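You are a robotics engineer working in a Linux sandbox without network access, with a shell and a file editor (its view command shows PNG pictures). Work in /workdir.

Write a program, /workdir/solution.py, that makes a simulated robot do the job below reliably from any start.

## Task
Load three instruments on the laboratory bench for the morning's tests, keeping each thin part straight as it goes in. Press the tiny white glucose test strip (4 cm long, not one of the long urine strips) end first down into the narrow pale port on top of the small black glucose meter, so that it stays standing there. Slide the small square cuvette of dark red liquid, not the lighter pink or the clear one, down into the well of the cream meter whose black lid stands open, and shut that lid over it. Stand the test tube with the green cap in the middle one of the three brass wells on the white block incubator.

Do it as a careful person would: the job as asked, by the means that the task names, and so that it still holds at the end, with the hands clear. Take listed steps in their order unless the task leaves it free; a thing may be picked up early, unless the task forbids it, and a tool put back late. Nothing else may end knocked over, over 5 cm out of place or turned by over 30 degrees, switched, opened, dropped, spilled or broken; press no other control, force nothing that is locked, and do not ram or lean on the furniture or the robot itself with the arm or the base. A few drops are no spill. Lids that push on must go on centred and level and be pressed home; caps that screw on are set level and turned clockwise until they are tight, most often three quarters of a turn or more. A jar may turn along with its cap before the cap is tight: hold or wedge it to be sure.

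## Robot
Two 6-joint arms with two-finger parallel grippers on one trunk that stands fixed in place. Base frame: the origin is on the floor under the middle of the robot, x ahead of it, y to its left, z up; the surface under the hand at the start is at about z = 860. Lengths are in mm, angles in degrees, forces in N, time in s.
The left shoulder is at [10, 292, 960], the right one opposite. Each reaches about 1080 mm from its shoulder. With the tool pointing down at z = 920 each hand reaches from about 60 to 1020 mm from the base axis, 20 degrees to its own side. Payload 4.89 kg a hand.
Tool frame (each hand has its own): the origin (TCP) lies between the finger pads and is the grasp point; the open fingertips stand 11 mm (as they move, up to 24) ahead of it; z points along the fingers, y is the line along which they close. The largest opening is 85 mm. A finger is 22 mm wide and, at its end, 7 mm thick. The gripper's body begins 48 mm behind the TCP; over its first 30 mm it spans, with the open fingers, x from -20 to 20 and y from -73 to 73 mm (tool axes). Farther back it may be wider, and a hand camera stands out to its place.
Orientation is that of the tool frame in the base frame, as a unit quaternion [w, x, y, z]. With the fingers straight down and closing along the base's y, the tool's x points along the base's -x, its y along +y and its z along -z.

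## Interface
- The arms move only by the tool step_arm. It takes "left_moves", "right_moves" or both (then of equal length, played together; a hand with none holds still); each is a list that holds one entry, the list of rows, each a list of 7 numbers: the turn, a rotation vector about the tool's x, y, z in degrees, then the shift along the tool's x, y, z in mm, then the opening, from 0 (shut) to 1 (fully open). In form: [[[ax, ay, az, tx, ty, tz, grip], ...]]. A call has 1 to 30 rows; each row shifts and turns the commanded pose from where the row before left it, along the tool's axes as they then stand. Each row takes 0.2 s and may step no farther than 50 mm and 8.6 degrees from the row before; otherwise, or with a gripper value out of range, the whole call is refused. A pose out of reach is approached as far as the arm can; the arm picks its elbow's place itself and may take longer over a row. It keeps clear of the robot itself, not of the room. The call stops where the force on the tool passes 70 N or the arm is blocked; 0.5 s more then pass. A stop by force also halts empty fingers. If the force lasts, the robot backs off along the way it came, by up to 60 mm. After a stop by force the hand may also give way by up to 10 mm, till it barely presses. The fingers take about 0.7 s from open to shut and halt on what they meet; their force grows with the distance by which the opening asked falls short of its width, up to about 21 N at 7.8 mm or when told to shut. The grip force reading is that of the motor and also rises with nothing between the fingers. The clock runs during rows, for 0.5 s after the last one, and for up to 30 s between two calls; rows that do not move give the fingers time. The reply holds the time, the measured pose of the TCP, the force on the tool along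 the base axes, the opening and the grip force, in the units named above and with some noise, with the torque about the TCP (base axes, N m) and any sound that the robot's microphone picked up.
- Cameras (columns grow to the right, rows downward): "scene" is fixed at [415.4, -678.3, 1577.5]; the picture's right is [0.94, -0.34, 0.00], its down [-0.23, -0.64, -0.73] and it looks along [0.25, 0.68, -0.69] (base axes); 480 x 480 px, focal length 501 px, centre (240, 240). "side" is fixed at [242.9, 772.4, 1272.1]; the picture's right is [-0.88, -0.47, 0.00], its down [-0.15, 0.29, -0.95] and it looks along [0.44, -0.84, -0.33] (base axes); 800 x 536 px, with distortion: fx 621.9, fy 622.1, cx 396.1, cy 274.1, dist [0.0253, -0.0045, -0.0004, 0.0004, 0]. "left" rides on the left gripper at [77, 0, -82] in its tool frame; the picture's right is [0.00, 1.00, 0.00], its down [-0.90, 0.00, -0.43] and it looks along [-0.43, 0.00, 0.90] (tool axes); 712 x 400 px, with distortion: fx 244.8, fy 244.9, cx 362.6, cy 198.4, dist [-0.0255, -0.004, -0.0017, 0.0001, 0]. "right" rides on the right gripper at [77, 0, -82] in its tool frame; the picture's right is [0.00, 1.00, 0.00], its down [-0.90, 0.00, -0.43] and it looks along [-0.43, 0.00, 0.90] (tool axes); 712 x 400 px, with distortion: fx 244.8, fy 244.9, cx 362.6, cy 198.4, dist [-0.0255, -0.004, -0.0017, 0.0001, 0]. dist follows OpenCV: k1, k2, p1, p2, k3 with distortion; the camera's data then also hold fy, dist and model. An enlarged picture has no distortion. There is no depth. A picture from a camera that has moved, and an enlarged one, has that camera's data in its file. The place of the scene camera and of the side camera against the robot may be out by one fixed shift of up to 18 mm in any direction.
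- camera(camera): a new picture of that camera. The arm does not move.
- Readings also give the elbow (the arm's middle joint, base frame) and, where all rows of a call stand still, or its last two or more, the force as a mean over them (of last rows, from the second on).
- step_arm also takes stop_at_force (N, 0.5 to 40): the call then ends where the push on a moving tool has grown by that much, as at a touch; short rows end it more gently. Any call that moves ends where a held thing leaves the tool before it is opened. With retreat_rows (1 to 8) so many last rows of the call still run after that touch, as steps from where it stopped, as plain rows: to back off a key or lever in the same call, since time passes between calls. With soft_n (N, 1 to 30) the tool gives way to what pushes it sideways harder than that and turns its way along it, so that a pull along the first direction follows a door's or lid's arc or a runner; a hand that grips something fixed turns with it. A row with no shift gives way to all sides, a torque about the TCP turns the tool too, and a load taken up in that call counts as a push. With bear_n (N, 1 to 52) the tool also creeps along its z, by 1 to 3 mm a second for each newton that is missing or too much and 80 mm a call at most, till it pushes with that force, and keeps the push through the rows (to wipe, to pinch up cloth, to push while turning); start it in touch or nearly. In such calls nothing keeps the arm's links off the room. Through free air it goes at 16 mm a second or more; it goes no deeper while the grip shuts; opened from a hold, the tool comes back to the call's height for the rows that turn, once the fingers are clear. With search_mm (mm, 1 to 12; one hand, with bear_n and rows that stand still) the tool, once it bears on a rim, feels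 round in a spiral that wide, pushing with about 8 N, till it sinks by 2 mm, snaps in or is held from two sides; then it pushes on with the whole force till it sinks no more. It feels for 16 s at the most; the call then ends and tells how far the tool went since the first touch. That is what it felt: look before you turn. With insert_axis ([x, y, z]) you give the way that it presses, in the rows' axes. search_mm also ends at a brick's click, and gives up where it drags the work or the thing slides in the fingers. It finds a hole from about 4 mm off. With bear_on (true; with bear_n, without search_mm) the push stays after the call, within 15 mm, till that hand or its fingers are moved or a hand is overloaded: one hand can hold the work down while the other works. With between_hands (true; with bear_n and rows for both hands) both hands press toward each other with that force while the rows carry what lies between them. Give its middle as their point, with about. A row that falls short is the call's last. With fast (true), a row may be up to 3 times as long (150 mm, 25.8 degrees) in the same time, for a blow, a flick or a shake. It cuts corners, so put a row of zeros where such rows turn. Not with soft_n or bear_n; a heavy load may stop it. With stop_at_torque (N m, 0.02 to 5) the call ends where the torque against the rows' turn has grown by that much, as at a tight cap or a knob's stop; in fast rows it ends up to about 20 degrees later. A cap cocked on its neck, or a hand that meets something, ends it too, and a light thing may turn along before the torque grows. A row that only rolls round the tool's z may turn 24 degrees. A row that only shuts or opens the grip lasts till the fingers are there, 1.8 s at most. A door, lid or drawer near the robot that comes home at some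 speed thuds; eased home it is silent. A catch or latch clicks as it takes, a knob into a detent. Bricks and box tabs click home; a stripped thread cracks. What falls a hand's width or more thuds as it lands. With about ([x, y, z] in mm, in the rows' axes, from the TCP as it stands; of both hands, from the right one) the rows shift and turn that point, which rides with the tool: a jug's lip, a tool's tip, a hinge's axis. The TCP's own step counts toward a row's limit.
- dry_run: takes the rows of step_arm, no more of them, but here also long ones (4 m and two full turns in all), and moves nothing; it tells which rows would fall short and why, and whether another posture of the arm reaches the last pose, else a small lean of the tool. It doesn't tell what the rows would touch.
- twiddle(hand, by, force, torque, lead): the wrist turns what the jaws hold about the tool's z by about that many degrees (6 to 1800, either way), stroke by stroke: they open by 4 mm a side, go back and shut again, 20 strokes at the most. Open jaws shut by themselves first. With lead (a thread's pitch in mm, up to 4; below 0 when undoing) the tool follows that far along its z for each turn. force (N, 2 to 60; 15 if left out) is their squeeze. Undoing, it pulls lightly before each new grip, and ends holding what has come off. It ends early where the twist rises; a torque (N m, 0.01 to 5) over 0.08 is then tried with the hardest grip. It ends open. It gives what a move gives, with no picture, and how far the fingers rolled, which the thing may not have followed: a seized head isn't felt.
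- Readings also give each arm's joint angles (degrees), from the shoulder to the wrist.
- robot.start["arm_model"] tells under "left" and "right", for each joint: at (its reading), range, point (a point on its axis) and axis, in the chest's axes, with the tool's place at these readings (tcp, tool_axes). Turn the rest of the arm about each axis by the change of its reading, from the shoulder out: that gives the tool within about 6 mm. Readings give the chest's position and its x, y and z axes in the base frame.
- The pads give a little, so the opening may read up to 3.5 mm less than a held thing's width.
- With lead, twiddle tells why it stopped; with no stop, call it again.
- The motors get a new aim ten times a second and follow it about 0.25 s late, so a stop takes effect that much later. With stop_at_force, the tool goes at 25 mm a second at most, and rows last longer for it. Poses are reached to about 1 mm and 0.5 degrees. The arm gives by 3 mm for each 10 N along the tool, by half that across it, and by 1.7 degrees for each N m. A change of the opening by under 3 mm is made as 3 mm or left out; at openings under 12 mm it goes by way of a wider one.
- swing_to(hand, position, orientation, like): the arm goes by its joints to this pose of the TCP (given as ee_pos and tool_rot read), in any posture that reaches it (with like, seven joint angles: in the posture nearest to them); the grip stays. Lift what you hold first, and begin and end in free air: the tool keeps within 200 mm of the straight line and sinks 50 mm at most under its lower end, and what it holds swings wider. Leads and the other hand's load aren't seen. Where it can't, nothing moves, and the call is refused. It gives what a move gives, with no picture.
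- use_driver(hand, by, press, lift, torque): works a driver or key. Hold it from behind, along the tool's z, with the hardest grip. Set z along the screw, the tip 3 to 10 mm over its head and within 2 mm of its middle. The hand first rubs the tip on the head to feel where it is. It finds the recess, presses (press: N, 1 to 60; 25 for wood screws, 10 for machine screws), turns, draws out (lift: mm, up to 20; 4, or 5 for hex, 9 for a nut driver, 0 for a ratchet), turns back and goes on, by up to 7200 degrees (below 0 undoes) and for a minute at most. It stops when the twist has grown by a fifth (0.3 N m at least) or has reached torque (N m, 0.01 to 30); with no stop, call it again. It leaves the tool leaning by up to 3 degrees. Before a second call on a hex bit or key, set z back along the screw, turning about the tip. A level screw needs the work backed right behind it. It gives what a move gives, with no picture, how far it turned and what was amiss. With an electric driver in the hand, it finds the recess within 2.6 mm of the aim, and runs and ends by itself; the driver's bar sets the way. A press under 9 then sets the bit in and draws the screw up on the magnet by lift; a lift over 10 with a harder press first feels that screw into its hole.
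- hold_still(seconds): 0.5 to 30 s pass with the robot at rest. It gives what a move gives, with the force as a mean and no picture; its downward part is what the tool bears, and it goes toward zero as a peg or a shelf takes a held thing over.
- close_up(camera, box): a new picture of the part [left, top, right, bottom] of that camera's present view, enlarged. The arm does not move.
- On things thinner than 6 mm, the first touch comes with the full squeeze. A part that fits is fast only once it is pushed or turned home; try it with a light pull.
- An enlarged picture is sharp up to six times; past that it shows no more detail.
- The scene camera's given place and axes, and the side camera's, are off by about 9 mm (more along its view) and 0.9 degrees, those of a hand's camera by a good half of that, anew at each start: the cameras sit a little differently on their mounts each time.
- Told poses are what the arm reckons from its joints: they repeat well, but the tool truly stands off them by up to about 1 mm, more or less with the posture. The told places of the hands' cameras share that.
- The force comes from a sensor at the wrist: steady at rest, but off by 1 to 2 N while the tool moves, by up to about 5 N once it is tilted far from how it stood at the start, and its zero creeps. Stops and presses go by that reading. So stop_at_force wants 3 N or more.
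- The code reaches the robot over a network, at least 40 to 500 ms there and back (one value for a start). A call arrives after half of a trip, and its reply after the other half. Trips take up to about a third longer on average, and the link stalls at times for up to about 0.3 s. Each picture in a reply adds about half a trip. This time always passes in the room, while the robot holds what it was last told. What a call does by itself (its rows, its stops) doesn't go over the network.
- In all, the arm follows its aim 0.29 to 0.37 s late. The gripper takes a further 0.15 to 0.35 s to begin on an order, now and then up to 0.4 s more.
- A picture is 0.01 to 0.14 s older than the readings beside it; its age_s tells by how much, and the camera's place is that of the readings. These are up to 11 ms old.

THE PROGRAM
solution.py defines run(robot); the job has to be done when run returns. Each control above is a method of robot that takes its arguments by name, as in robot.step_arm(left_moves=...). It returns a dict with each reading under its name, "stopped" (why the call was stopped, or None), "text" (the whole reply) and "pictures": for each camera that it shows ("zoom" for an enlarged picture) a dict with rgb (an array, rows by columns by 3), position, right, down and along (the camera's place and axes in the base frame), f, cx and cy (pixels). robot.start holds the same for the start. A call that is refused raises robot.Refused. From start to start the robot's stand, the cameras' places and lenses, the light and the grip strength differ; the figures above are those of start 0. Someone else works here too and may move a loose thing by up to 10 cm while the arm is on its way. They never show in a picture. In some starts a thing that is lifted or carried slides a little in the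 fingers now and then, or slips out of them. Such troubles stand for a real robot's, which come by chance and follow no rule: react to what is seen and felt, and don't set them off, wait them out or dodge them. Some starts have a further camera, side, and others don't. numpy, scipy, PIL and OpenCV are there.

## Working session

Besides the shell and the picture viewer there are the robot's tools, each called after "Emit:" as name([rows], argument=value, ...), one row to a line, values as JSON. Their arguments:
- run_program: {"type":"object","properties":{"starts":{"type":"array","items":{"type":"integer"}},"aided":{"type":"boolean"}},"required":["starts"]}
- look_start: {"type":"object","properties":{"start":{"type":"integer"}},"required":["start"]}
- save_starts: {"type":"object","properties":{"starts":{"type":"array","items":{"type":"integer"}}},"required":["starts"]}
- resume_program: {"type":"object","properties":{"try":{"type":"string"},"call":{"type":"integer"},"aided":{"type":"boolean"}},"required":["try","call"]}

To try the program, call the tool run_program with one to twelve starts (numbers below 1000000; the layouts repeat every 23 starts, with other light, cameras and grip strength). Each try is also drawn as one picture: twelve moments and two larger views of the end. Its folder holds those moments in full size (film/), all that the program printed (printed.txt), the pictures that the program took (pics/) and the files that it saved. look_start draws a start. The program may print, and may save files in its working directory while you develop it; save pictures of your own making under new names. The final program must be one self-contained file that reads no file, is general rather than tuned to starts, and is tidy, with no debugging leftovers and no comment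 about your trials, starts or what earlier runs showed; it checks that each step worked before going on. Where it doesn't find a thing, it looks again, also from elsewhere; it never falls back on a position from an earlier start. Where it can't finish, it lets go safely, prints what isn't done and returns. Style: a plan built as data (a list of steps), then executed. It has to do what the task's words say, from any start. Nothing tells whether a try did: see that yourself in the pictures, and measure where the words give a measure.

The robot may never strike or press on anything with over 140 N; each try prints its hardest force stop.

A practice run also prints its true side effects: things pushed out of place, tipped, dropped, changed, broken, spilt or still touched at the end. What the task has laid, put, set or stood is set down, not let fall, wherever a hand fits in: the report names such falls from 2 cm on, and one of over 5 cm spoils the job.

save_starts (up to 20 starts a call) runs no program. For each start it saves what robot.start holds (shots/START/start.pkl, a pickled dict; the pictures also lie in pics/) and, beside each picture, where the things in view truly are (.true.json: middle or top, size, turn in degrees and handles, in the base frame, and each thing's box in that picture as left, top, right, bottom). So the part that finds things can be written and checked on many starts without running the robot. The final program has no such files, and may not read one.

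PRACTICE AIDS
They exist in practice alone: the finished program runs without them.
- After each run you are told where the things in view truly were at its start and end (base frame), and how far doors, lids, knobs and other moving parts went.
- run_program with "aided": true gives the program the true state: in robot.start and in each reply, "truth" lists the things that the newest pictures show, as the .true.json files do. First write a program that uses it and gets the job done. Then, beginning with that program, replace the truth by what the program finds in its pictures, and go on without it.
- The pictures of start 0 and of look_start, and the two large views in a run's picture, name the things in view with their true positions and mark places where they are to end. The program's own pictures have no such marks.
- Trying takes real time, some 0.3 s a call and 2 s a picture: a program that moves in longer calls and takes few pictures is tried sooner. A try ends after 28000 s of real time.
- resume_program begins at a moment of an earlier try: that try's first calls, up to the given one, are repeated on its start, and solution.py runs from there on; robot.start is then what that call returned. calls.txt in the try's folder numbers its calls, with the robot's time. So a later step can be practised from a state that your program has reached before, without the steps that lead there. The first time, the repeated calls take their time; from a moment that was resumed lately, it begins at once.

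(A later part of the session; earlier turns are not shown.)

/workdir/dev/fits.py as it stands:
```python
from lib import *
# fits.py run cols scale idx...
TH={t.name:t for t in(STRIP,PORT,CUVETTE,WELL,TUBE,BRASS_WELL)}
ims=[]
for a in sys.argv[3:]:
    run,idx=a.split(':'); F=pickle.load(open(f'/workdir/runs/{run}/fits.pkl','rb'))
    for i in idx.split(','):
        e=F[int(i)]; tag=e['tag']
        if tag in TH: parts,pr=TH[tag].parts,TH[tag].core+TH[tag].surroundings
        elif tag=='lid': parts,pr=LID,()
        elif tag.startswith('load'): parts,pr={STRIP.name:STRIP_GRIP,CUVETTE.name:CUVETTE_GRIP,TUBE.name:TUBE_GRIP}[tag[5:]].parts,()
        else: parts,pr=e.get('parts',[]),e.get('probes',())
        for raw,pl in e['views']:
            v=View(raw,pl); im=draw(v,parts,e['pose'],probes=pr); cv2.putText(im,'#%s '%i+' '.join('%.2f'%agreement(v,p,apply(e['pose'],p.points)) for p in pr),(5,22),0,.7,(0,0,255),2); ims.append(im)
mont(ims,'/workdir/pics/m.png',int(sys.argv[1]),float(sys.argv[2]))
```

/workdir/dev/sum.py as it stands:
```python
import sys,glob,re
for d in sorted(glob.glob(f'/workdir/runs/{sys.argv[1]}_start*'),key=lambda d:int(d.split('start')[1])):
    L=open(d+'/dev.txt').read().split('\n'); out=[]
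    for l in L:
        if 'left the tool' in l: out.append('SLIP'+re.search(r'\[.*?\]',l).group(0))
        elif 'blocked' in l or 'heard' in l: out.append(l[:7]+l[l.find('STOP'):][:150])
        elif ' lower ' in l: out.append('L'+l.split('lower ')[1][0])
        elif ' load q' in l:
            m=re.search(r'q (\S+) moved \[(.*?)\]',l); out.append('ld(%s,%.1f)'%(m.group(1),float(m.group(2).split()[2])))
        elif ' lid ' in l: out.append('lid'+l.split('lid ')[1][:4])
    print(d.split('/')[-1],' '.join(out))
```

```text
truly, parts that move: haemoglobin meter lid turns from 0 (shut) to 95 (open) degrees: 95 at the start, -0 to 95 on the way, -0 at the end; centrifuge timer dial turns from 0 (shut) to 120 (open) degrees: 0 at the start, 0 to 0 on the way, 0 at the end; label printer power switch turns from 0 (shut) to 24 (open) degrees: -0 at the start, -0 to -0 on the way, -0 at the end; label printer print key slides from 0 (shut) to 2 (open) mm: -0 at the start, -0 to -0 on the way, -0 at the end; urine strip reader power switch turns from 0 (shut) to 24 (open) degrees: -0 at the start, -0 to -0 on the way, -0 at the end; urine strip reader start key slides from 0 (shut) to 2 (open) mm: -0 at the start, -0 to -0 on the way, -0 at the end; haemoglobin meter read key slides from 0 (shut) to 2 (open) mm: -0 at the start, -0 to -0 on the way, -0 at the end; haemoglobin meter zero key slides from 0 (shut) to 2 (open) mm: -0 at the start, -0 to -0 on the way, -0 at the end
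All three instruments are loaded and the lid is shut.

start 23: the program ran to its end; ended at 214 s after 153 calls; force stops 0; side effects: none; picture: runs/014_start23/film.png
truly, at the start (base frame, mm): glucose strip middle [690.0, -380.0, 884.0], turned -90.0 degrees; glucose meter strip port top [610.0, -420.0, 920.0], turned -90.0 degrees; sample cuvette middle [610.0, -60.0, 888.0], turned -90.0 degrees; haemoglobin meter cuvette well top [905.0, -80.0, 932.0], turned -90.0 degrees; haemoglobin meter lid middle [986.0, -80.0, 977.0], turned to 95.0 degrees (shut 0.0, open 95.0); reagent tube middle [600.0, 450.0, 915.0], turned -90.0 degrees; block incubator middle well top [905.0, 150.0, 948.0], turned -90.0 degrees; sponge middle [600.0, -230.0, 876.0]; glucose meter middle [595.0, -420.0, 897.0], turned -90.0 degrees; blood tube middle [580.0, 200.0, 915.0], turned -90.0 degrees; dropper cap middle [600.0, -510.0, 911.0], turned -90.0 degrees; control cuvette middle [610.0, -100.0, 888.0], turned -90.0 degrees; blood tube middle [620.0, 160.0, 915.0], turned -90.0 degrees; blood tube middle [580.0, 280.0, 915.0], turned -90.0 degrees; strip stand middle [690.0, -398.0, 869.0], turned -90.0 degrees; label printer print key middle [800.0, -350.0, 937.0], slid to -0.0 (shut 0.0, open 2.0)
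truly, at the end (base frame, mm): glucose strip middle [610.0, -420.0, 940.0], turned -90.0 degrees; glucose meter strip port top [610.0, -420.0, 920.0], turned -90.0 degrees; sample cuvette middle [905.0, -82.0, 955.0], turned -90.0 degrees; haemoglobin meter cuvette well top [905.0, -81.0, 932.0], turned -90.0 degrees; haemoglobin meter lid middle [900.0, -81.0, 966.0], turned to -0.0 degrees (shut 0.0, open 95.0); reagent tube middle [903.0, 150.0, 998.0], turned -101.0 degrees; block incubator middle well top [905.0, 150.0, 948.0], turned -90.0 degrees; blood tube middle [580.0, 280.0, 915.0], turned -90.0 degrees; blood tube middle [580.0, 200.0, 915.0], turned -90.0 degrees; blood tube middle [620.0, 240.0, 915.0], turned -90.0 degrees; sample rack middle [600.0, 220.0, 885.0], turned -90.0 degrees; blood tube middle [620.0, 160.0, 915.0], turned -90.0 degrees; sponge middle [600.0, -230.0, 876.0]; spore test vial middle [600.0, 410.0, 899.0], turned -90.0 degrees; glucose meter middle [595.0, -420.0, 897.0], turned -90.0 degrees; work rack middle [600.0, 430.0, 880.0], turned -90.0 degrees
truly, parts that move: haemoglobin meter lid turns from 0 (shut) to 95 (open) degrees: 95 at the start, -0 to 95 on the way, -0 at the end; label printer print key slides from 0 (shut) to 2 (open) mm: -0 at the start, -0 to -0 on the way, -0 at the end; label printer power switch turns from 0 (shut) to 24 (open) degrees: -0 at the start, -0 to -0 on the way, -0 at the end; urine strip reader power switch turns from 0 (shut) to 24 (open) degrees: -0 at the start, -0 to -0 on the way, -0 at the end; urine strip reader start key slides from 0 (shut) to 2 (open) mm: -0 at the start, -0 to -0 on the way, -0 at the end; haemoglobin meter read key slides from 0 (shut) to 2 (open) mm: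 -0 at the start, -0 to -0 on the way, -0 at the end; haemoglobin meter zero key slides from 0 (shut) to 2 (open) mm: -0 at the start, -0 to -0 on the way, -0 at the end; haemoglobin meter power switch turns from 0 (shut) to 24 (open) degrees: -0 at the start, -0 to -0 on the way, -0 at the end
All three instruments are loaded and the lid is shut.

start 24: the program ran to its end; ended at 244 s after 171 calls; force stops 0; side effects: none; picture: runs/014_start24/film.png
truly, at the start (base frame, mm): glucose strip middle [640.0, -430.0, 884.0], turned -90.0 degrees; glucose meter strip port top [560.0, -470.0, 920.0], turned -90.0 degrees; sample cuvette middle [560.0, -110.0, 888.0], turned -90.0 degrees; haemoglobin meter cuvette well top [855.0, -130.0, 932.0], turned -90.0 degrees; haemoglobin meter lid middle [936.0, -130.0, 977.0], turned to 95.0 degrees (shut 0.0, open 95.0); reagent tube middle [550.0, 400.0, 915.0], turned -90.0 degrees; block incubator middle well top [855.0, 100.0, 948.0], turned -90.0 degrees; sealed specimen pot middle [848.0, -291.0, 1357.0], turned -86.0 degrees; sealed specimen pot middle [848.0, -377.0, 1357.0], turned -85.0 degrees; strip canister middle [840.0, -215.0, 1382.0], turned -88.0 degrees; sponge middle [550.0, -280.0, 876.0]; blood tube middle [530.0, 150.0, 915.0], turned -90.0 degrees; sealed specimen pot middle [848.0, -465.0, 1357.0], turned -99.0 degrees; glucose meter middle [545.0, -470.0, 897.0], turned -90.0 degrees; blood tube middle [570.0, 110.0, 915.0], turned -90.0 degrees; strip canister middle [839.0, -146.0, 1382.0], turned -79.0 degrees
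truly, at the end (base frame, mm): glucose strip middle [560.0, -470.0, 940.0], turned -90.0 degrees; glucose meter strip port top [560.0, -470.0, 920.0], turned -90.0 degrees; sample cuvette middle [855.0, -130.0, 955.0], turned -90.0 degrees; haemoglobin meter cuvette well top [855.0, -130.0, 932.0], turned -90.0 degrees; haemoglobin meter lid middle [850.0, -130.0, 966.0], turned to -0.0 degrees (shut 0.0, open 95.0); reagent tube middle [855.0, 99.0, 998.0], turned -113.0 degrees; block incubator middle well top [855.0, 100.0, 948.0], turned -90.0 degrees; blood tube middle [530.0, 230.0, 915.0], turned -90.0 degrees; blood tube middle [530.0, 150.0, 915.0], turned -90.0 degrees; blood tube middle [570.0, 190.0, 915.0], turned -90.0 degrees; spore test vial middle [550.0, 360.0, 899.0], turned -90.0 degrees; sponge middle [550.0, -280.0, 876.0]; balance tube middle [550.0, 440.0, 915.0], turned -90.0 degrees; sample rack middle [550.0, 170.0, 885.0], turned -90.0 degrees; work rack middle [550.0, 380.0, 880.0], turned -90.0 degrees; control cuvette middle [560.0, -150.0, 888.0], turned -90.0 degrees
truly, parts that move: haemoglobin meter lid turns from 0 (shut) to 95 (open) degrees: 95 at the start, -0 to 95 on the way, -0 at the end; label printer print key slides from 0 (shut) to 2 (open) mm: -0 at the start, -0 to -0 on the way, -0 at the end; label printer power switch turns from 0 (shut) to 24 (open) degrees: -0 at the start, -0 to -0 on the way, -0 at the end; urine strip reader power switch turns from 0 (shut) to 24 (open) degrees: -0 at the start, -0 to -0 on the way, -0 at the end; urine strip reader start key slides from 0 (shut) to 2 (open) mm: -0 at the start, -0 to -0 on the way, -0 at the end; haemoglobin meter zero key slides from 0 (shut) to 2 (open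) mm: -0 at the start, -0 to -0 on the way, -0 at the end; haemoglobin meter read key slides from 0 (shut) to 2 (open) mm: -0 at the start, -0 to -0 on the way, -0 at the end; haemoglobin meter power switch turns from 0 (shut) to 24 (open) degrees: -0 at the start, -0 to -0 on the way, -0 at the end
All three instruments are loaded and the lid is shut.

start 25: the program ran to its end; ended at 237 s after 175 calls; force stops 0; side effects: none; picture: runs/014_start25/film.png
truly, at the start (base frame, mm): glucose strip middle [640.0, -380.0, 884.0], turned -90.0 degrees; glucose meter strip port top [560.0, -420.0, 920.0], turned -90.0 degrees; sample cuvette middle [560.0, -60.0, 888.0], turned -90.0 degrees; haemoglobin meter cuvette well top [855.0, -80.0, 932.0], turned -90.0 degrees; haemoglobin meter lid middle [936.0, -80.0, 977.0], turned to 95.0 degrees (shut 0.0, open 95.0); reagent tube middle [550.0, 450.0, 915.0], turned -90.0 degrees; block incubator middle well top [855.0, 150.0, 948.0], turned -90.0 degrees; blood tube middle [530.0, 200.0, 915.0], turned -90.0 degrees; blood tube middle [570.0, 160.0, 915.0], turned -90.0 degrees; blood tube middle [570.0, 240.0, 915.0], turned -90.0 degrees; blood tube middle [530.0, 280.0, 915.0], turned -90.0 degrees; sample rack middle [550.0, 220.0, 885.0], turned -90.0 degrees; sponge middle [550.0, -230.0, 876.0]; block incubator heat dial middle [718.0, 108.0, 919.0], turned to 0.0 degrees (shut 0.0, open 90.0); block incubator power switch middle [717.0, 205.0, 910.0], turned to -0.0 degrees (shut 0.0, open 24.0); centrifuge timer dial middle [658.0, 344.0, 932.0], turned to 0.0 degrees (shut 0.0, open 120.0)
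truly, at the end (base frame, mm): glucose strip middle [560.0, -420.0, 940.0], turned -90.0 degrees; glucose meter strip port top [560.0, -420.0, 920.0], turned -90.0 degrees; sample cuvette middle [856.0, -80.0, 955.0], turned -90.0 degrees; haemoglobin meter cuvette well top [855.0, -80.0, 932.0], turned -90.0 degrees; haemoglobin meter lid middle [850.0, -80.0, 966.0], turned to -0.0 degrees (shut 0.0, open 95.0); reagent tube middle [855.0, 150.0, 998.0], turned -90.0 degrees; block incubator middle well top [855.0, 150.0, 948.0], turned -90.0 degrees; blood tube middle [530.0, 280.0, 915.0], turned -90.0 degrees; blood tube middle [530.0, 200.0, 915.0], turned -90.0 degrees; blood tube middle [570.0, 240.0, 915.0], turned -90.0 degrees; sample rack middle [550.0, 220.0, 885.0], turned -90.0 degrees; blood tube middle [570.0, 160.0, 915.0], turned -90.0 degrees; sponge middle [550.0, -230.0, 876.0]; spore test vial middle [550.0, 410.0, 899.0], turned -90.0 degrees; glucose meter middle [545.0, -420.0, 897.0], turned -90.0 degrees; work rack middle [550.0, 430.0, 880.0], turned -90.0 degrees
truly, parts that move: haemoglobin meter lid turns from 0 (shut) to 95 (open) degrees: 95 at the start, -0 to 95 on the way, -0 at the end; block incubator heat dial turns from 0 (shut) to 90 (open) degrees: 0 at the start, 0 to 0 on the way, 0 at the end; block incubator power switch turns from 0 (shut) to 24 (open) degrees: -0 at the start, -0 to -0 on the way, -0 at the end; centrifuge timer dial turns from 0 (shut) to 120 (open) degrees: 0 at the start, 0 to 0 on the way, 0 at the end; label printer power switch turns from 0 (shut) to 24 (open) degrees: -0 at the start, -0 to -0 on the way, -0 at the end; label printer print key slides from 0 (shut) to 2 (open) mm: -0 at the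 start, -0 to -0 on the way, -0 at the end; urine strip reader power switch turns from 0 (shut) to 24 (open) degrees: -0 at the start, -0 to -0 on the way, -0 at the end; urine strip reader start key slides from 0 (shut) to 2 (open) mm: -0 at the start, -0 to -0 on the way, -0 at the end
All three instruments are loaded and the lid is shut.

start 26: the program ran to its end; ended at 258 s after 189 calls; force stops 0; side effects: none; picture: runs/014_start26/film.png
truly, at the start (base frame, mm): glucose strip middle [690.0, -380.0, 884.0], turned -90.0 degrees; glucose meter strip port top [610.0, -420.0, 920.0], turned -90.0 degrees; sample cuvette middle [610.0, -60.0, 888.0], turned -90.0 degrees; haemoglobin meter cuvette well top [905.0, -80.0, 932.0], turned -90.0 degrees; haemoglobin meter lid middle [986.0, -80.0, 977.0], turned to 95.0 degrees (shut 0.0, open 95.0); reagent tube middle [600.0, 450.0, 915.0], turned -90.0 degrees; block incubator middle well top [905.0, 150.0, 948.0], turned -90.0 degrees; blood tube middle [580.0, 200.0, 915.0], turned -90.0 degrees; blood tube middle [580.0, 280.0, 915.0], turned -90.0 degrees; blood tube middle [620.0, 240.0, 915.0], turned -90.0 degrees; blood tube middle [620.0, 160.0, 915.0], turned -90.0 degrees; sample rack middle [600.0, 220.0, 885.0], turned -90.0 degrees; centrifuge timer dial middle [708.0, 344.0, 932.0], turned to 0.0 degrees (shut 0.0, open 120.0); spore test vial middle [600.0, 410.0, 899.0], turned -90.0 degrees; sponge middle [600.0, -230.0, 876.0]; centrifuge stop key middle [693.0, 399.0, 915.0], slid to -0.0 (shut 0.0, open 2.0)
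truly, at the end (base frame, mm): glucose strip middle [609.0, -420.0, 940.0], turned -90.0 degrees; glucose meter strip port top [610.0, -420.0, 920.0], turned -90.0 degrees; sample cuvette middle [906.0, -81.0, 955.0], turned -90.0 degrees; haemoglobin meter cuvette well top [905.0, -81.0, 932.0], turned -90.0 degrees; haemoglobin meter lid middle [900.0, -80.0, 966.0], turned to -0.0 degrees (shut 0.0, open 95.0); reagent tube middle [906.0, 150.0, 998.0], turned -89.0 degrees; block incubator middle well top [905.0, 150.0, 948.0], turned -90.0 degrees; blood tube middle [580.0, 280.0, 915.0], turned -90.0 degrees; blood tube middle [580.0, 200.0, 915.0], turned -90.0 degrees; blood tube middle [620.0, 240.0, 915.0], turned -90.0 degrees; sample rack middle [600.0, 220.0, 885.0], turned -90.0 degrees; blood tube middle [620.0, 160.0, 915.0], turned -90.0 degrees; sponge middle [600.0, -230.0, 876.0]; spore test vial middle [600.0, 410.0, 899.0], turned -90.0 degrees; glucose meter middle [595.0, -420.0, 897.0], turned -90.0 degrees; work rack middle [600.0, 430.0, 880.0], turned -90.0 degrees
truly, parts that move: haemoglobin meter lid turns from 0 (shut) to 95 (open) degrees: 95 at the start, -0 to 95 on the way, -0 at the end; centrifuge timer dial turns from 0 (shut) to 120 (open) degrees: 0 at the start, 0 to 0 on the way, 0 at the end; centrifuge stop key slides from 0 (shut) to 2 (open) mm: -0 at the start, -0 to -0 on the way, -0 at the end; label printer power switch turns from 0 (shut) to 24 (open) degrees: -0 at the start, -0 to -0 on the way, -0 at the end; label printer print key slides from 0 (shut) to 2 (open) mm: -0 at the start, -0 to -0 on the way, -0 at the end; urine strip reader power switch turns from 0 (shut) to 24 (open) degrees: -0 at the start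, -0 to -0 on the way, -0 at the end; urine strip reader start key slides from 0 (shut) to 2 (open) mm: -0 at the start, -0 to -0 on the way, -0 at the end; haemoglobin meter read key slides from 0 (shut) to 2 (open) mm: -0 at the start, -0 to -0 on the way, -0 at the end
All three instruments are loaded and the lid is shut.

start 27: the program ran to its end; ended at 230 s after 174 calls; force stops 0; side effects: none; picture: runs/014_start27/film.png
truly, at the start (base frame, mm): glucose strip middle [640.0, -430.0, 884.0], turned -90.0 degrees; glucose meter strip port top [560.0, -470.0, 920.0], turned -90.0 degrees; sample cuvette middle [560.0, -110.0, 888.0], turned -90.0 degrees; haemoglobin meter cuvette well top [855.0, -130.0, 932.0], turned -90.0 degrees; haemoglobin meter lid middle [936.0, -130.0, 977.0], turned to 95.0 degrees (shut 0.0, open 95.0); reagent tube middle [550.0, 400.0, 915.0], turned -90.0 degrees; block incubator middle well top [855.0, 100.0, 948.0], turned -90.0 degrees; sponge middle [550.0, -280.0, 876.0]; control cuvette middle [560.0, -150.0, 888.0], turned -90.0 degrees; sealed specimen pot middle [848.0, -291.0, 1357.0], turned -86.0 degrees; strip canister middle [840.0, -215.0, 1382.0], turned -88.0 degrees; blood tube middle [530.0, 150.0, 915.0], turned -90.0 degrees; sealed specimen pot middle [848.0, -377.0, 1357.0], turned -85.0 degrees; blood tube middle [570.0, 110.0, 915.0], turned -90.0 degrees; strip canister middle [839.0, -146.0, 1382.0], turned -79.0 degrees; glucose meter middle [545.0, -470.0, 897.0], turned -90.0 degrees
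truly, at the end (base frame, mm): glucose strip middle [560.0, -470.0, 940.0], turned -90.0 degrees; glucose meter strip port top [560.0, -470.0, 920.0], turned -90.0 degrees; sample cuvette middle [855.0, -130.0, 955.0], turned -90.0 degrees; haemoglobin meter cuvette well top [855.0, -130.0, 932.0], turned -90.0 degrees; haemoglobin meter lid middle [850.0, -130.0, 966.0], turned to -0.0 degrees (shut 0.0, open 95.0); reagent tube middle [855.0, 100.0, 998.0], turned -92.0 degrees; block incubator middle well top [855.0, 100.0, 948.0], turned -90.0 degrees; blood tube middle [530.0, 230.0, 915.0], turned -90.0 degrees; blood tube middle [530.0, 150.0, 915.0], turned -90.0 degrees; blood tube middle [570.0, 190.0, 915.0], turned -90.0 degrees; spore test vial middle [550.0, 360.0, 899.0], turned -90.0 degrees; sponge middle [550.0, -280.0, 876.0]; balance tube middle [550.0, 440.0, 915.0], turned -90.0 degrees; sample rack middle [550.0, 170.0, 885.0], turned -90.0 degrees; work rack middle [550.0, 380.0, 880.0], turned -90.0 degrees; control cuvette middle [560.0, -150.0, 888.0], turned -90.0 degrees
truly, parts that move: haemoglobin meter lid turns from 0 (shut) to 95 (open) degrees: 95 at the start, -0 to 95 on the way, -0 at the end; label printer print key slides from 0 (shut) to 2 (open) mm: -0 at the start, -0 to -0 on the way, -0 at the end; label printer power switch turns from 0 (shut) to 24 (open) degrees: -0 at the start, -0 to -0 on the way, -0 at the end; urine strip reader power switch turns from 0 (shut) to 24 (open) degrees: -0 at the start, -0 to -0 on the way, -0 at the end; urine strip reader start key slides from 0 (shut) to 2 (open) mm: -0 at the start, -0 to -0 on the way, -0 at the end; haemoglobin meter zero key slides from 0 (shut) to 2 (open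) mm: -0 at the start, -0 to -0 on the way, -0 at the end; haemoglobin meter read key slides from 0 (shut) to 2 (open) mm: -0 at the start, -0 to -0 on the way, -0 at the end; haemoglobin meter power switch turns from 0 (shut) to 24 (open) degrees: -0 at the start, -0 to -0 on the way, -0 at the end
All three instruments are loaded and the lid is shut.
```

```bash
cd /workdir; python3 dev/sum.py 014; grep "tube" runs/014_start18/dev.txt | cut -c1-150 | head -12; sed -n 5,16p runs/014_start19/dev.txt | cut -c1-200; grep -h "pped tube [123]" runs/014_start*/dev.txt | grep locate | awk '{print $6,$7,$9}' | sort | uniq -c | sort -k2,2 -k4,4n | awk '{printf "%s:%s:%s(%s) ",$2,$3,$4,$1}'
```

```text
014_start16 ld(1.00,-0.4) LT ld(0.96,-0.6) LT lid93.5 lid-0.1 ld(0.93,0.0) LT
014_start17 ld(1.00,-0.2) LF ld(1.00,-0.0) LT ld(0.96,-0.5) LT lid93.9 lid-0.1 ld(0.94,0.1) LT
014_start18 ld(1.00,0.9) LF ld(1.00,0.1) LT ld(0.97,-0.6) LT lid93.6 lid-0.1
014_start19 SLIP[639.3, -379.1, 956.7] SLIP[639.6, -379.8, 956.0] ld(0.96,-0.1) LT lid93.3 lid-0.2 ld(0.97,0.3) LT
014_start20 ld(1.00,0.5) LT ld(0.97,-0.3) LT lid93.8 lid-0.0 ld(1.00,-0.1) LT
014_start21 ld(1.00,-0.4) LF ld(1.00,0.0) LF ld(1.00,0.0) LF ld(1.00,0.0) LF ld(0.97,-1.9) LT lid93.8 lid-0.0 ld(0.97,-0.0) LT
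014_start22 ld(1.00,-0.6) LF ld(1.00,0.0) LF ld(1.00,-0.0) LF ld(1.00,0.0) LT ld(0.92,-0.5) LT lid93.8 lid-0.1 ld(0.94,-0.3) LT
014_start23 ld(1.00,-0.0) LT ld(0.92,-1.3) LT lid93.9 lid-0.0 ld(0.97,-0.2) LT
014_start24 ld(1.00,1.9) LF ld(1.00,0.1) LT ld(0.96,-2.1) LT lid93.7 lid-0.3 ld(0.93,-0.1) LT
014_start25 ld(1.00,-0.5) LF ld(1.00,0.1) LF ld(1.00,0.0) LF ld(1.00,-0.0) LF ld(0.95,-0.6) LT lid93.8 lid-0.3 ld(0.97,-0.2) LT
014_start26 ld(1.00,-1.8) LF ld(1.00,0.0) LF ld(1.00,0.0) LF ld(1.00,-0.0) LF ld(0.93,-0.7) LT lid93.8 lid-0.1 ld(0.94,0.1) LT
014_start27 ld(1.00,0.8) LF ld(1.00,-0.0) LT ld(0.95,-0.3) LT lid93.5 lid-0.1 ld(0.97,-0.2) LT
 172.1 #27 search pped tube 1 OK q 1.00 like [1.] err [ 1.02 -0.55  0.03] yaw -3.9
 174.9 #28 locate pped tube 1 OK q 1.00 like [1.] err [-0.15 -0.82  0.53] yaw -5.1
 176.9 #29 locate pped tube 2 no q 0.41 like [1. 1.] err [ 0.98 -0.27 -0.55] yaw -3.5
 180.2 #30 search pped tube 1 OK q 1.00 like [1.] err [ 3.2  -1.88  0.1 ] yaw 24.6
 183.2 #31 locate pped tube 1 OK q 1.00 like [1.] err [-0.14 -0.85  0.62] yaw 24.3
 185.2 #32 locate pped tube 2 no q 0.34 like [1. 1.] err [ 0.45  0.02 -0.28] yaw 26.6
 188.1 #33 search pped tube 1 OK q 1.00 like [1.] err [ 2.25 -0.84  0.14] yaw 12.0
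 190.8 #34 locate pped tube 1 OK q 1.00 like [1.] err [-0.12 -0.85  0.64] yaw 10.7
 192.6 #35 locate pped tube 2 no q 0.48 like [1. 1.] err [ 0.57 -0.03 -0.55] yaw 13.3
 195.6 #36 search pped tube 1 OK q 0.98 like [1.] err [0.63 0.75 0.06] yaw -8.6
 198.5 #37 locate pped tube 1 OK q 1.00 like [1.] err [-0.55 -0.61  0.56] yaw -10.7
 200.5 #38 locate pped tube 2 no q 0.59 like [1. 1.] err [ 0.57 -0.09 -0.71] yaw -7.5
  34.2 #4 locate ose strip 1 OK q 1.00 like [1.] err [ 0.23  0.34 -1.46] yaw -0.3
  39.3 #5 locate ose strip 2 OK q 1.00 like [1. 1.] err [-0.45  0.36 -0.31] yaw -0.3
  47.5    call 34 STOP stopped in row 7 (right hand): the held thing left the tool; the commanded pose is now the measured one [639.3, -379.1, 956.7] [0.3, -1.1, 0.2] 0.0 []
  54.7 #6 locate ose strip 1 OK q 1.00 like [1.] err [ 0.42  0.62 -1.63] yaw -0.1
  57.9 #7 locate ose strip 2 OK q 0.98 like [1. 1.] err [-0.21  0.61 -0.52] yaw -0.4
  66.2    call 47 STOP stopped in row 7 (right hand): the held thing left the tool; the commanded pose is now the measured one [639.6, -379.8, 956.0] [0.8, -0.4, 0.4] 0.0 []
  75.9 #8 search er's well 1 OK q 0.90 like [1.] err [-0.35  0.49 -0.06] yaw 0.2
  79.5 #9 locate er's well 1 OK q 1.00 like [1.] err [-0.22  0.69 -0.18] yaw 0.3
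  81.5 #10 locate er's well 2 OK q 1.00 like [1. 1.] err [-0.53  0.67 -0.12] yaw 0.2
  84.3 #11 locate er's well 3 OK q 1.00 like [1. 1. 1.] err [-0.53  0.66 -0.23] yaw 0.2
  90.0 #12 search d cuvette 1 OK q 1.00 like [1.] err [-0.27  0.12 -0.01] yaw 1.7
  94.2 #13 locate d cuvette 1 OK q 0.95 like [1.] err [-1.81 -0.2   2.37] yaw -0.7
1:OK:1.00(26) 2:no:0.25(2) 2:no:0.26(1) 2:no:0.34(1) 2:no:0.37(1) 2:no:0.41(1) 2:no:0.43(1) 2:no:0.46(1) 2:no:0.47(1) 2:no:0.48(1) 2:no:0.59(1) 2:OK:0.61(1) 2:OK:0.67(1) 2:OK:0.69(1) 2:OK:0.73(3) 2:OK:0.75(2) 2:OK:0.76(2) 2:OK:0.78(2) 2:OK:0.79(1) 2:OK:0.82(2) 3:no:0.31(1) 3:no:0.36(1) 3:no:0.46(1) 3:no:0.57(1) 3:OK:0.61(1) 3:OK:0.64(1) 3:OK:0.67(2) 3:OK:0.69(1) 3:OK:0.75(3) 3:OK:0.76(1) 3:OK:0.82(2) 
```

```bash
cd /workdir && grep -n "" runs/014_start19/trace.txt | sed -n 16,32p | cut -c1-170; grep -h "left the tool" runs/010_start1/dev.txt | cut -c1-200; ls runs/014_start19 runs/014_start19/film; python3 dev/fits.py 2 1 014_start18:29,32
```

```text
16:  41.1 30 go 3 aim [ 639.55 -379.64  937.69] off [ 0.35 -0.36 -0.39] [0.   0.16 0.36] F [0.9, -0.9, 0.5] open 29.7 {}
17:  43.5 31 go 5 aim [ 639.55 -379.64  907.69] off [-0.05  0.54 -0.09] [-0.08  0.08 -0.13] F [0.5, -0.2, 0.7] open 29.7 {'stop_at_force': 5}
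18:  45.4 33 pick 2 aim [ 639.53 -379.37  907.64] off [-0.13  0.37  0.06] [-0.22 -0.43 -0.17] F [-0.5, -0.7, 0.5] open 1.6 {}
19:  47.5 34 go 7 aim [ 639.53 -379.37  956.64] off [-0.23  0.27  0.06] [-0.22 -0.43 -0.17] F [0.3, -1.1, 0.2] open 0.0 {}
20:  49.3 35 back_off 2 aim [ 639.3 -379.1  956.7] off [0. 0. 0.] [-0. -0.  0.] F [0.2, -0.7, 0.2] open 32.0 {}
21:  51.1 36 back_off 5 aim [ 639.3 -379.1  991.7] off [-0.2  0.  -0.2] [-0. -0.  0.] F [0.5, -1.1, 0.4] open 32.0 {}
22:  52.9 37 pick 2 aim [ 639.2 -379.1  991.6] off [-0.1  0.  -0.2] [-0. -0.  0.] F [0.5, -1.2, 0.6] open 28.8 {}
23:  54.7 38 go 5 aim [ 539.17 -456.13  982.69] off [-0.67  0.23 -0.19] [ 0.    0.16 -0.13] F [0.1, -0.8, 0.1] open 28.8 {}
24:  56.5 40 go 3 aim [ 639.55 -379.64  982.59] off [ 0.55  0.24 -0.39] [ 0.16 -0.    0.2 ] F [0.4, -1.2, -0.6] open 28.8 {}
25:  57.9 41 go 3 aim [ 639.55 -379.64  937.69] off [-0.25 -0.16  0.21] [-0.    0.    0.36] F [0.6, -0.9, 0.9] open 28.8 {}
26:  59.7 43 go 3 aim [ 639.79 -379.39  937.48] off [ 0.41 -0.31  0.62] [0.   0.   0.27] F [0.0, -0.7, 0.6] open 28.8 {}
27:  62.1 44 go 6 aim [ 639.79 -379.39  907.48] off [ 0.01 -0.51 -0.08] [ 0.    0.   -0.29] F [-0.4, -0.6, 0.9] open 28.8 {'stop_at_force': 5}
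28:  64.2 46 pick 2 aim [ 639.8  -379.65  907.44] off [ 0.   -0.15 -0.04] [ 0.   0.  -0.2] F [-0.4, -0.6, 1.1] open 1.6 {}
29:  66.2 47 go 7 aim [ 639.8  -379.65  956.44] off [-0.2  -0.15 -0.44] [ 0.   0.  -0.2] F [0.8, -0.4, 0.4] open 0.0 {}
30:  68.1 48 back_off 2 aim [ 639.6 -379.8  956. ] off [0.1 0.  0.3] [ 0.  0. -0.] F [0.5, -0.6, 0.1] open 32.0 {}
31:  69.9 49 back_off 5 aim [ 639.6 -379.8  991. ] off [ 0.  -0.1  0.4] [ 0.  0. -0.] F [0.3, -0.2, -0.7] open 32.0 {}
32:  71.1 50 go 2 aim [ 639.6  -379.85 1040.  ] off [-0.2  -0.05 -0.2 ] [ 0.  0. -0.] F [0.3, -0.6, -0.6] open 32.0 {}
  46.1    call 36 STOP stopped in row 4 (right hand): the held thing left the tool; the commanded pose is now the measured one [564.2, -518.8, 1043.4] [0.4, -0.2, -0.2] 0.0 []
runs/014_start19:
calls.txt
dev.txt
film
film.png
fits.pkl
pics
printed.txt
solution.py
trace.txt

runs/014_start19/film:
00_0s.png
01_18s.png
02_34s.png
03_51s.png
04_68s.png
05_85s.png
06_96s.png
07_118s.png
08_142s.png
09_169s.png
10_199s.png
11_229s.png
```

View /workdir/pics/m.png

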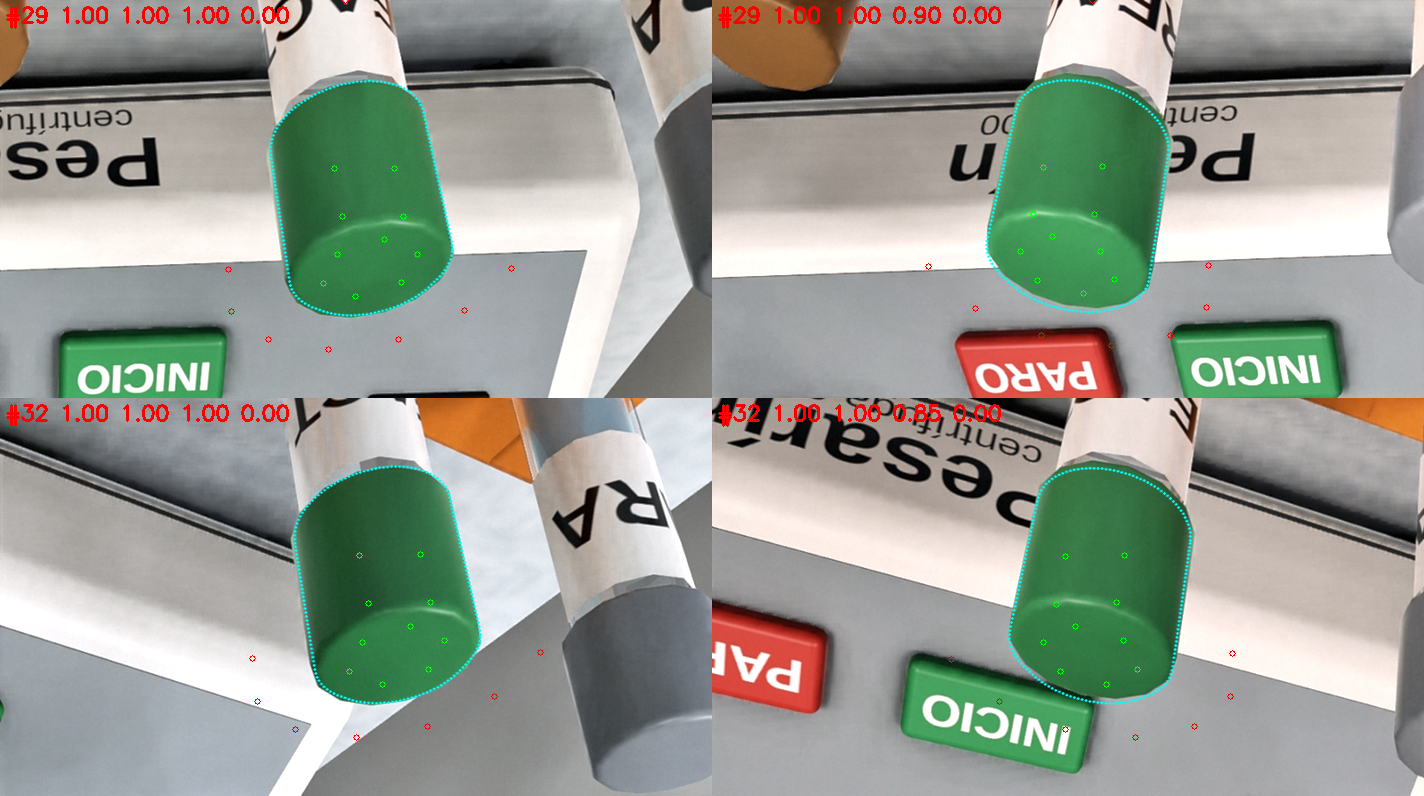

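```bash
cd /workdir && for s in 17 18 21 22 24 25 26 27; do echo "start $s"; awk '/confirm ose/{print; exit} /lower|load q|approac|locate er.s port 2|locate ose strip 2/{print}' runs/014_start$s/dev.txt | sed -e 's/ OK q / /' -e 's/like \[[^]]*\]//' -e 's/moved \[\([^]]*\)\]//' | cut -c8-90 | tr -s ' ' | grep -v "^approac" | awk '!/load q/||!s++' | sed 's/#[0-9]* //' | grep -v "approac" | tr '\n' '|'; echo; grep -A1 bear_n runs/014_start$s/trace.txt | cut -c1-110; done
```

```text
start 17
locate er's port 2 0.96 err [-0.66 -0.16 -0.9 ] yaw -0.1|locate ose strip 2 0.88 err [-0.91 -0.5 -0.62] yaw -1.4|load q 1.00 err [-0.39 -0.15 -0.57] tilt 0 open 1.6|lower False [ 0.08 0.47 13.66]|lower True [0.18 0.31 7.16]|confirm ose strip 1 1.00 err [-0.64 -0.03 -1.8 ] yaw -0.7|
start 18
locate er's port 2 0.99 err [-0.05 -0.54 -0.4 ] yaw -0.0|locate ose strip 2 0.97 err [-0.05 -0.49 -1.29] yaw -0.8|load q 1.00 err [ 0.37 -0.7 -0.67] tilt 0 open 1.6|lower False [ 0.16 0.19 13.74]|lower True [ 0.62 -0.16 6.65]|confirm ose strip 1 1.00 err [0.3 0.43 0.81] yaw -0.2|
start 21
locate er's port 2 0.99 err [ 0.62 -0.69 -0.44] yaw -0.1|locate ose strip 2 0.69 err [ 0.58 -1.19 -0.33] yaw 0.4|load q 1.00 err [ 0.35 -0.89 -1.14] tilt 0 open 1.5|lower False [-0.17 -0.02 13.66]|lower False [ 0.14 0.32 13.82]|lower False [-0.52 0.29 14.02]|lower False [ 0.06 -0.32 14.2 ]|confirm ose strip 1 0.94 err [ 0.58 -0.74 -2.27] yaw -0.0|
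  81.5 63 insert 2 aim [ 560.8 -420.8  976.9] off [ -0.7   1.1 -13.8] [-0.    0.05  0.02] F [0.5, -0.7, 0.7] o
  82.8 64 insert 5 aim [ 560.1 -419.7  956.7] off [0.  0.  6.4] [-0.  0. -0.] F [0.8, -0.6, 0.5] open 1.5 {'st
start 22
locate er's port 2 0.97 err [-0.45 -1.07 0.07] yaw -0.1|locate ose strip 2 0.81 err [-0.17 -1.59 -0.63] yaw 0.8|load q 1.00 err [-0.77 -1.83 -1.46] tilt 0 open 1.5|lower False [-0.28 -0.29 12.58]|lower False [ 0.13 -0.21 14.24]|lower False [-0.39 -0.33 13.89]|lower True [ 0.21 -0.41 7.42]|confirm ose strip 1 1.00 err [ 0.23 -0.12 1.33] yaw 0.2|
start 24
locate er's port 2 0.99 err [-0.6 -0.5 -0.32] yaw -0.0|locate ose strip 2 0.82 err [-0.25 -0.37 -1.57] yaw 2.1|load q 1.00 err [-0.2 -0.03 0.33] tilt 0 open 1.7|lower False [-0.64 -0.22 14.51]|lower True [0.48 0.27 6.97]|confirm ose strip 1 1.00 err [-0.71 -0.55 -1.05] yaw 0.2|
start 25
locate er's port 2 0.99 err [ 0.29 -0.64 -0.1 ] yaw -0.2|locate ose strip 2 0.87 err [-0.01 -0.78 0.34] yaw 0.2|load q 1.00 err [ 0.34 -0.08 -0.48] tilt 0 open 1.6|lower False [ 0.28 0.2 13.4 ]|lower False [-0.02 -0.04 14.15]|lower False [-0.35 -0.46 14.21]|lower False [-0.14 0.18 13.89]|confirm ose strip 1 1.00 err [-0.09 -0.47 0.22] yaw 0.0|
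  81.5 63 insert 2 aim [ 560.4 -421.5  978.1] off [ -0.4  -0.2 -14. ] [0.32 0.07 0.24] F [-0.2, -0.6, 0.4] ope
  82.7 64 insert 4 aim [ 560.   -421.7   958.21] off [0.   0.   5.89] [0. 0. 0.] F [-0.4, -0.6, 0.4] open 1.6 
start 26
locate er's port 2 0.90 err [-0.98 -0.46 -0.24] yaw -0.1|locate ose strip 2 1.00 err [-0.73 -0.75 -0.93] yaw -0.2|load q 1.00 err [-0.44 -0.34 -0.78] tilt 0 open 1.5|lower False [-0.41 -0.11 13.81]|lower False [-0.02 0.02 13.54]|lower False [-0.13 -0.03 14.34]|lower False [-0.58 -0.33 13.87]|confirm ose strip 1 1.00 err [ 0.03 -0.35 -0.61] yaw 0.2|
  82.6 63 insert 2 aim [ 608.6 -420.7  978.9] off [  0.5   0.3 -13.6] [ 0.08  0.04 -0.04] F [-0.2, 0.1, 1.1] o
  84.0 64 insert 5 aim [ 609.1  -420.4   959.03] off [0.   0.   6.27] [-0. -0. -0.] F [0.0, 0.4, 1.3] open 1.5
start 27
locate er's port 2 0.99 err [-0.58 0.05 -0.46] yaw -0.0|locate ose strip 2 0.97 err [-0.54 -0.08 -1.17] yaw 0.0|load q 1.00 err [-0.31 0.44 -0.86] tilt 0 open 1.6|lower False [-0.35 0.46 14.22]|lower True [ 0.48 -0.49 7.09]|confirm ose strip 1 1.00 err [-0.69 0.11 -1.06] yaw 0.4|
```

```bash
cd /workdir && cat > solution.py <<'EOF'
def run(robot):
    def truth():
        r = robot.camera(camera='right')
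        return [(t['name'][:14], t.get('centre'), t.get('tilt'), t.get('yaw')) for t in r['truth'] if t['name'] in ('glucose strip', 'strip stand')]
    print(truth())
    for i in range(10):
        r = robot.step_arm(right_moves=[[[0, 0, 0, 0, 0, -5, 0]]])
        print(r['clock'], r['right_ee_pos'], r['right_ft_force'], r['right_opening'], r['right_grasp_force'], (r['stopped'] or '')[:60], truth())
EOF
```

```text
(no output)
```

Emit:
resume_program(try="014_start19", call=33, aided=true)

```text
start 19: the program ran to its end; ended at 59 s after 21 calls; force stops 0; side effects: none; picture: runs/015_start19/film.png
truly, at the start (base frame, mm): glucose strip middle [640.0, -380.0, 884.0], turned -90.0 degrees; glucose meter strip port top [560.0, -420.0, 920.0], turned -90.0 degrees; sample cuvette middle [560.0, -60.0, 888.0], turned -90.0 degrees; haemoglobin meter cuvette well top [855.0, -80.0, 932.0], turned -90.0 degrees; haemoglobin meter lid middle [936.0, -80.0, 977.0], turned to 95.0 degrees (shut 0.0, open 95.0); reagent tube middle [550.0, 450.0, 915.0], turned -90.0 degrees; block incubator middle well top [855.0, 150.0, 948.0], turned -90.0 degrees; sponge middle [550.0, -230.0, 876.0]; control cuvette middle [560.0, -100.0, 888.0], turned -90.0 degrees; sealed specimen pot middle [848.0, -241.0, 1357.0], turned -86.0 degrees; glucose meter middle [545.0, -420.0, 897.0], turned -90.0 degrees; sealed specimen pot middle [848.0, -327.0, 1357.0], turned -85.0 degrees; strip canister middle [840.0, -165.0, 1382.0], turned -88.0 degrees; blood tube middle [530.0, 200.0, 915.0], turned -90.0 degrees; label printer print key middle [750.0, -350.0, 937.0], slid to -0.0 (shut 0.0, open 2.0); blood tube middle [570.0, 160.0, 915.0], turned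 -90.0 degrees
truly, at the end (base frame, mm): glucose strip middle [640.0, -381.0, 884.0], turned -90.0 degrees; glucose meter strip port top [560.0, -420.0, 920.0], turned -90.0 degrees; sample cuvette middle [560.0, -60.0, 888.0], turned -90.0 degrees; haemoglobin meter cuvette well top [855.0, -80.0, 932.0], turned -90.0 degrees; haemoglobin meter lid middle [936.0, -80.0, 977.0], turned to 95.0 degrees (shut 0.0, open 95.0); reagent tube middle [550.0, 450.0, 915.0], turned -90.0 degrees; block incubator middle well top [855.0, 150.0, 948.0], turned -90.0 degrees; strip stand middle [640.0, -398.0, 869.0], turned -90.0 degrees; label printer power switch middle [718.0, -366.0, 902.0], turned to -0.0 degrees (shut 0.0, open 24.0); label printer print key middle [750.0, -350.0, 937.0], slid to -0.0 (shut 0.0, open 2.0); glucose meter middle [545.0, -420.0, 897.0], turned -90.0 degrees; urine strip reader power switch middle [746.0, -500.0, 944.0], turned to -0.0 degrees (shut 0.0, open 24.0); dropper cap middle [550.0, -510.0, 911.0], turned -90.0 degrees; control dropper middle [550.0, -510.0, 890.0], turned -90.0 degrees; label printer middle [804.0, -310.0, 897.0], turned -90.0 degrees; sponge middle [550.0, -230.0, 876.0]
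truly, parts that move: haemoglobin meter lid turns from 0 (shut) to 95 (open) degrees: 95 at the start, 95 to 95 on the way, 95 at the end; label printer print key slides from 0 (shut) to 2 (open) mm: -0 at the start, -0 to -0 on the way, -0 at the end; label printer power switch turns from 0 (shut) to 24 (open) degrees: -0 at the start, -0 to -0 on the way, -0 at the end; urine strip reader power switch turns from 0 (shut) to 24 (open) degrees: -0 at the start, -0 to -0 on the way, -0 at the end; urine strip reader start key slides from 0 (shut) to 2 (open) mm: -0 at the start, -0 to -0 on the way, -0 at the end
[('glucose strip', [640.0, -380.0, 884.0], 0, -90.0), ('strip stand', [640.0, -398.0, 869.0], 0, -90.0)]
46.6 [639.4, -379.1, 912.4] [0.4, -0.7, -0.3] 1.6 29.8  [('glucose strip', [640.0, -380.0, 889.0], 0, -90.0), ('strip stand', [640.0, -398.0, 869.0], 0, -90.0)]
47.9 [639.4, -379.1, 918.0] [0.1, -0.6, -0.1] 1.6 30.0  [('glucose strip', [640.0, -380.0, 894.0], 0, -90.0), ('strip stand', [640.0, -398.0, 869.0], 0, -90.0)]
49.2 [639.5, -379.0, 923.2] [0.0, -0.4, 0.2] 1.6 29.9  [('glucose strip', [640.0, -380.0, 900.0], 0, -90.0), ('strip stand', [640.0, -398.0, 869.0], 0, -90.0)]
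50.5 [639.4, -379.0, 927.8] [0.1, -0.1, -0.1] 1.6 29.9  [('glucose strip', [640.0, -380.0, 905.0], 0, -90.0), ('strip stand', [640.0, -398.0, 869.0], 0, -90.0)]
51.8 [639.6, -379.1, 932.9] [0.6, -1.2, 0.1] 1.6 30.0  [('glucose strip', [640.0, -380.0, 910.0], 0, -90.0), ('strip stand', [640.0, -398.0, 869.0], 0, -90.0)]
53.0 [639.4, -379.1, 937.3] [0.2, -0.1, 0.5] 1.6 30.0  [('glucose strip', [640.0, -380.0, 914.0], 0, -90.0), ('strip stand', [640.0, -398.0, 869.0], 0, -90.0)]
54.6 [639.4, -379.0, 942.6] [0.4, -1.1, 0.1] 0.0 30.0 stopped in row 1 (right hand): the held thing left the tool; [('glucose strip', [640.0, -381.0, 884.0], 0, -90.0), ('strip stand', [640.0, -398.0, 869.0], 0, -90.0)]
55.8 [639.2, -379.2, 948.0] [-0.2, -0.6, 0.3] 0.0 29.4  [('glucose strip', [640.0, -381.0, 884.0], 0, -90.0), ('strip stand', [640.0, -398.0, 869.0], 0, -90.0)]
57.1 [639.3, -379.2, 952.9] [0.3, -0.6, -0.2] 0.0 29.9  [('glucose strip', [640.0, -381.0, 884.0], 0, -90.0), ('strip stand', [640.0, -398.0, 869.0], 0, -90.0)]
58.4 [639.4, -379.4, 957.9] [0.2, -1.2, -0.3] 0.0 29.8  [('glucose strip', [640.0, -381.0, 884.0], 0, -90.0), ('strip stand', [640.0, -398.0, 869.0], 0, -90.0)]
```

```bash
cd /workdir; cat runs/010_start1/dev.txt | cut -c1-200 | head -12; sed -n 30,38p runs/010_start1/calls.txt; grep -n "def pick" -A22 runs/010_start1/solution.py; python3 - <<'EOF'
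import pickle,glob
for s in (1,5):
    T=pickle.load(open(f'/workdir/runs/007_start{s}/trace.pkl','rb'))
    print(type(T),len(T)); print(str(T[0])[:300])
EOF
```

```text
  13.8 #0 spot er's port 1 OK q 1.00 like [0.71] err [ 0.25 -0.32  0.02] yaw -0.1
  16.0 #1 spot ose strip 1 OK q 1.00 like [1.] err [ 0.24 -0.53 -0.  ] yaw 7.4
  23.4 #2 locate ose strip 1 OK q 1.00 like [1.] err [ 1.76 -0.02 -3.49] yaw 1.1
  26.7 #3 locate ose strip 2 OK q 0.85 like [1. 1.] err [-0.02 -0.28 -0.27] yaw -0.5
  29.9 #4 locate ose strip 1 OK q 1.00 like [1.] err [ 0.6  -0.49 -1.67] yaw -0.0
  34.9 #5 locate ose strip 2 OK q 1.00 like [1. 1.] err [ 0.07 -0.52 -0.69] yaw -0.9
  39.1 #6 pick ose strip 1 OK q 1.00 like [0.96] err [ 0.11 -0.46 -0.68] yaw -0.4
  46.1    call 36 STOP stopped in row 4 (right hand): the held thing left the tool; the commanded pose is now the measured one [564.2, -518.8, 1043.4] [0.4, -0.2, -0.2] 0.0 []
  53.4 #7 spot er's port 1 OK q 1.00 like [0.7] err [0.33 0.07 0.03] yaw -0.0
  60.8 #8 locate ose strip 1 no q 0.61 like [0.] err [29.22 57.53 19.94] yaw -0.3
  65.9 #9 spot ose strip 1 no q 0.55 like [0.5] err [-61.8  -79.41  21.  ] yaw -26.4
  65.9 #10 spot ose strip 1 no q 0.05 like [0.59] err [ -44.35 -106.11   21.  ] yaw 8.0
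30 36.6 s step_arm
31 39.1 s step_arm
32 39.2 s close_up
33 41.2 s step_arm
34 42.8 s step_arm
35 44.6 s step_arm
36 46.1 s step_arm
37 47.9 s step_arm
38 49.7 s step_arm
660:def pick(arm, places, item, grip):
661-    """Takes the item and draws it straight up out of its stand."""
662-    if arm.load:
663-        return
664-    arm.set_jaws(grip.opening)
665-    place = locate(arm, places, item)
666-    arm.travel(shift(z=30) @ place @ grip.tool)
667-    arm.go(place @ grip.tool, step=10, rest=2, stop_at_force=5)
668-    now = glance(arm, item, place)
669-    if now is None or distance(now, place) > 3:
670-        raise Setback(f'{item.name} is not between the fingers')
671-    (x, _, z), tilt = (inverse(place @ grip.tool) @ arm.pose)[:3, 3], rotation_vector(inverse(place @ grip.tool) @ arm.pose)[1]
672-    arm.set_jaws(0)
673-    if not grip.width[0] < arm.opening < grip.width[1]:
674-        raise Setback(f'the fingers did not close on {item.name}')
675-    arm.load = Load(item, grip, inverse(grip.tool @ pose((x, 0, z), (0, tilt, 0))))
676-    arm.go(shift(z=item.depth + 12) @ arm.aim, step=8, rest=0)
677-    arm.go(shift(z=BENCH + CLEAR_HEIGHT - place[2, 3]) @ place @ grip.tool, step=30)
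678-
679-
680-def foot_height(arm, place):
681-    """How far the held item's foot is above the floor of the holder at this place."""
682-    return (inverse(place) @ arm.pose @ arm.load.in_hand)[2, 3]
<class 'list'> 76
('survey', 'right', {'stopped': None, 'text': "clock: 2.0\nleft_ee_pos: [381.8, 70.4, 1243.6]\nleft_tool_rot: [0.0, 0.0, 1.0, 0.0]\nleft_ft_force: [0.1, 0.4, 0.1]\nleft_moment: [-0.06, 0.02, 0.02]\nleft_opening: 85.3\nleft_grasp_force: 0.1\nleft_joint angles: [31.0, -3.1, 0.0, 78.1, 75.1, 90.0, 31.0
<class 'list'> 76
('survey', 'right', {'stopped': None, 'text': "clock: 1.8\nleft_ee_pos: [459.1, 119.2, 1218.4]\nleft_tool_rot: [0.0, 0.0, 1.0, 0.0]\nleft_ft_force: [0.1, -0.3, 0.1]\nleft_moment: [0.06, 0.01, 0.01]\nleft_opening: 85.1\nleft_grasp_force: 0.0\nleft_joint angles: [21.5, -0.4, 0.0, 79.4, 78.9, 90.0, 21.
```

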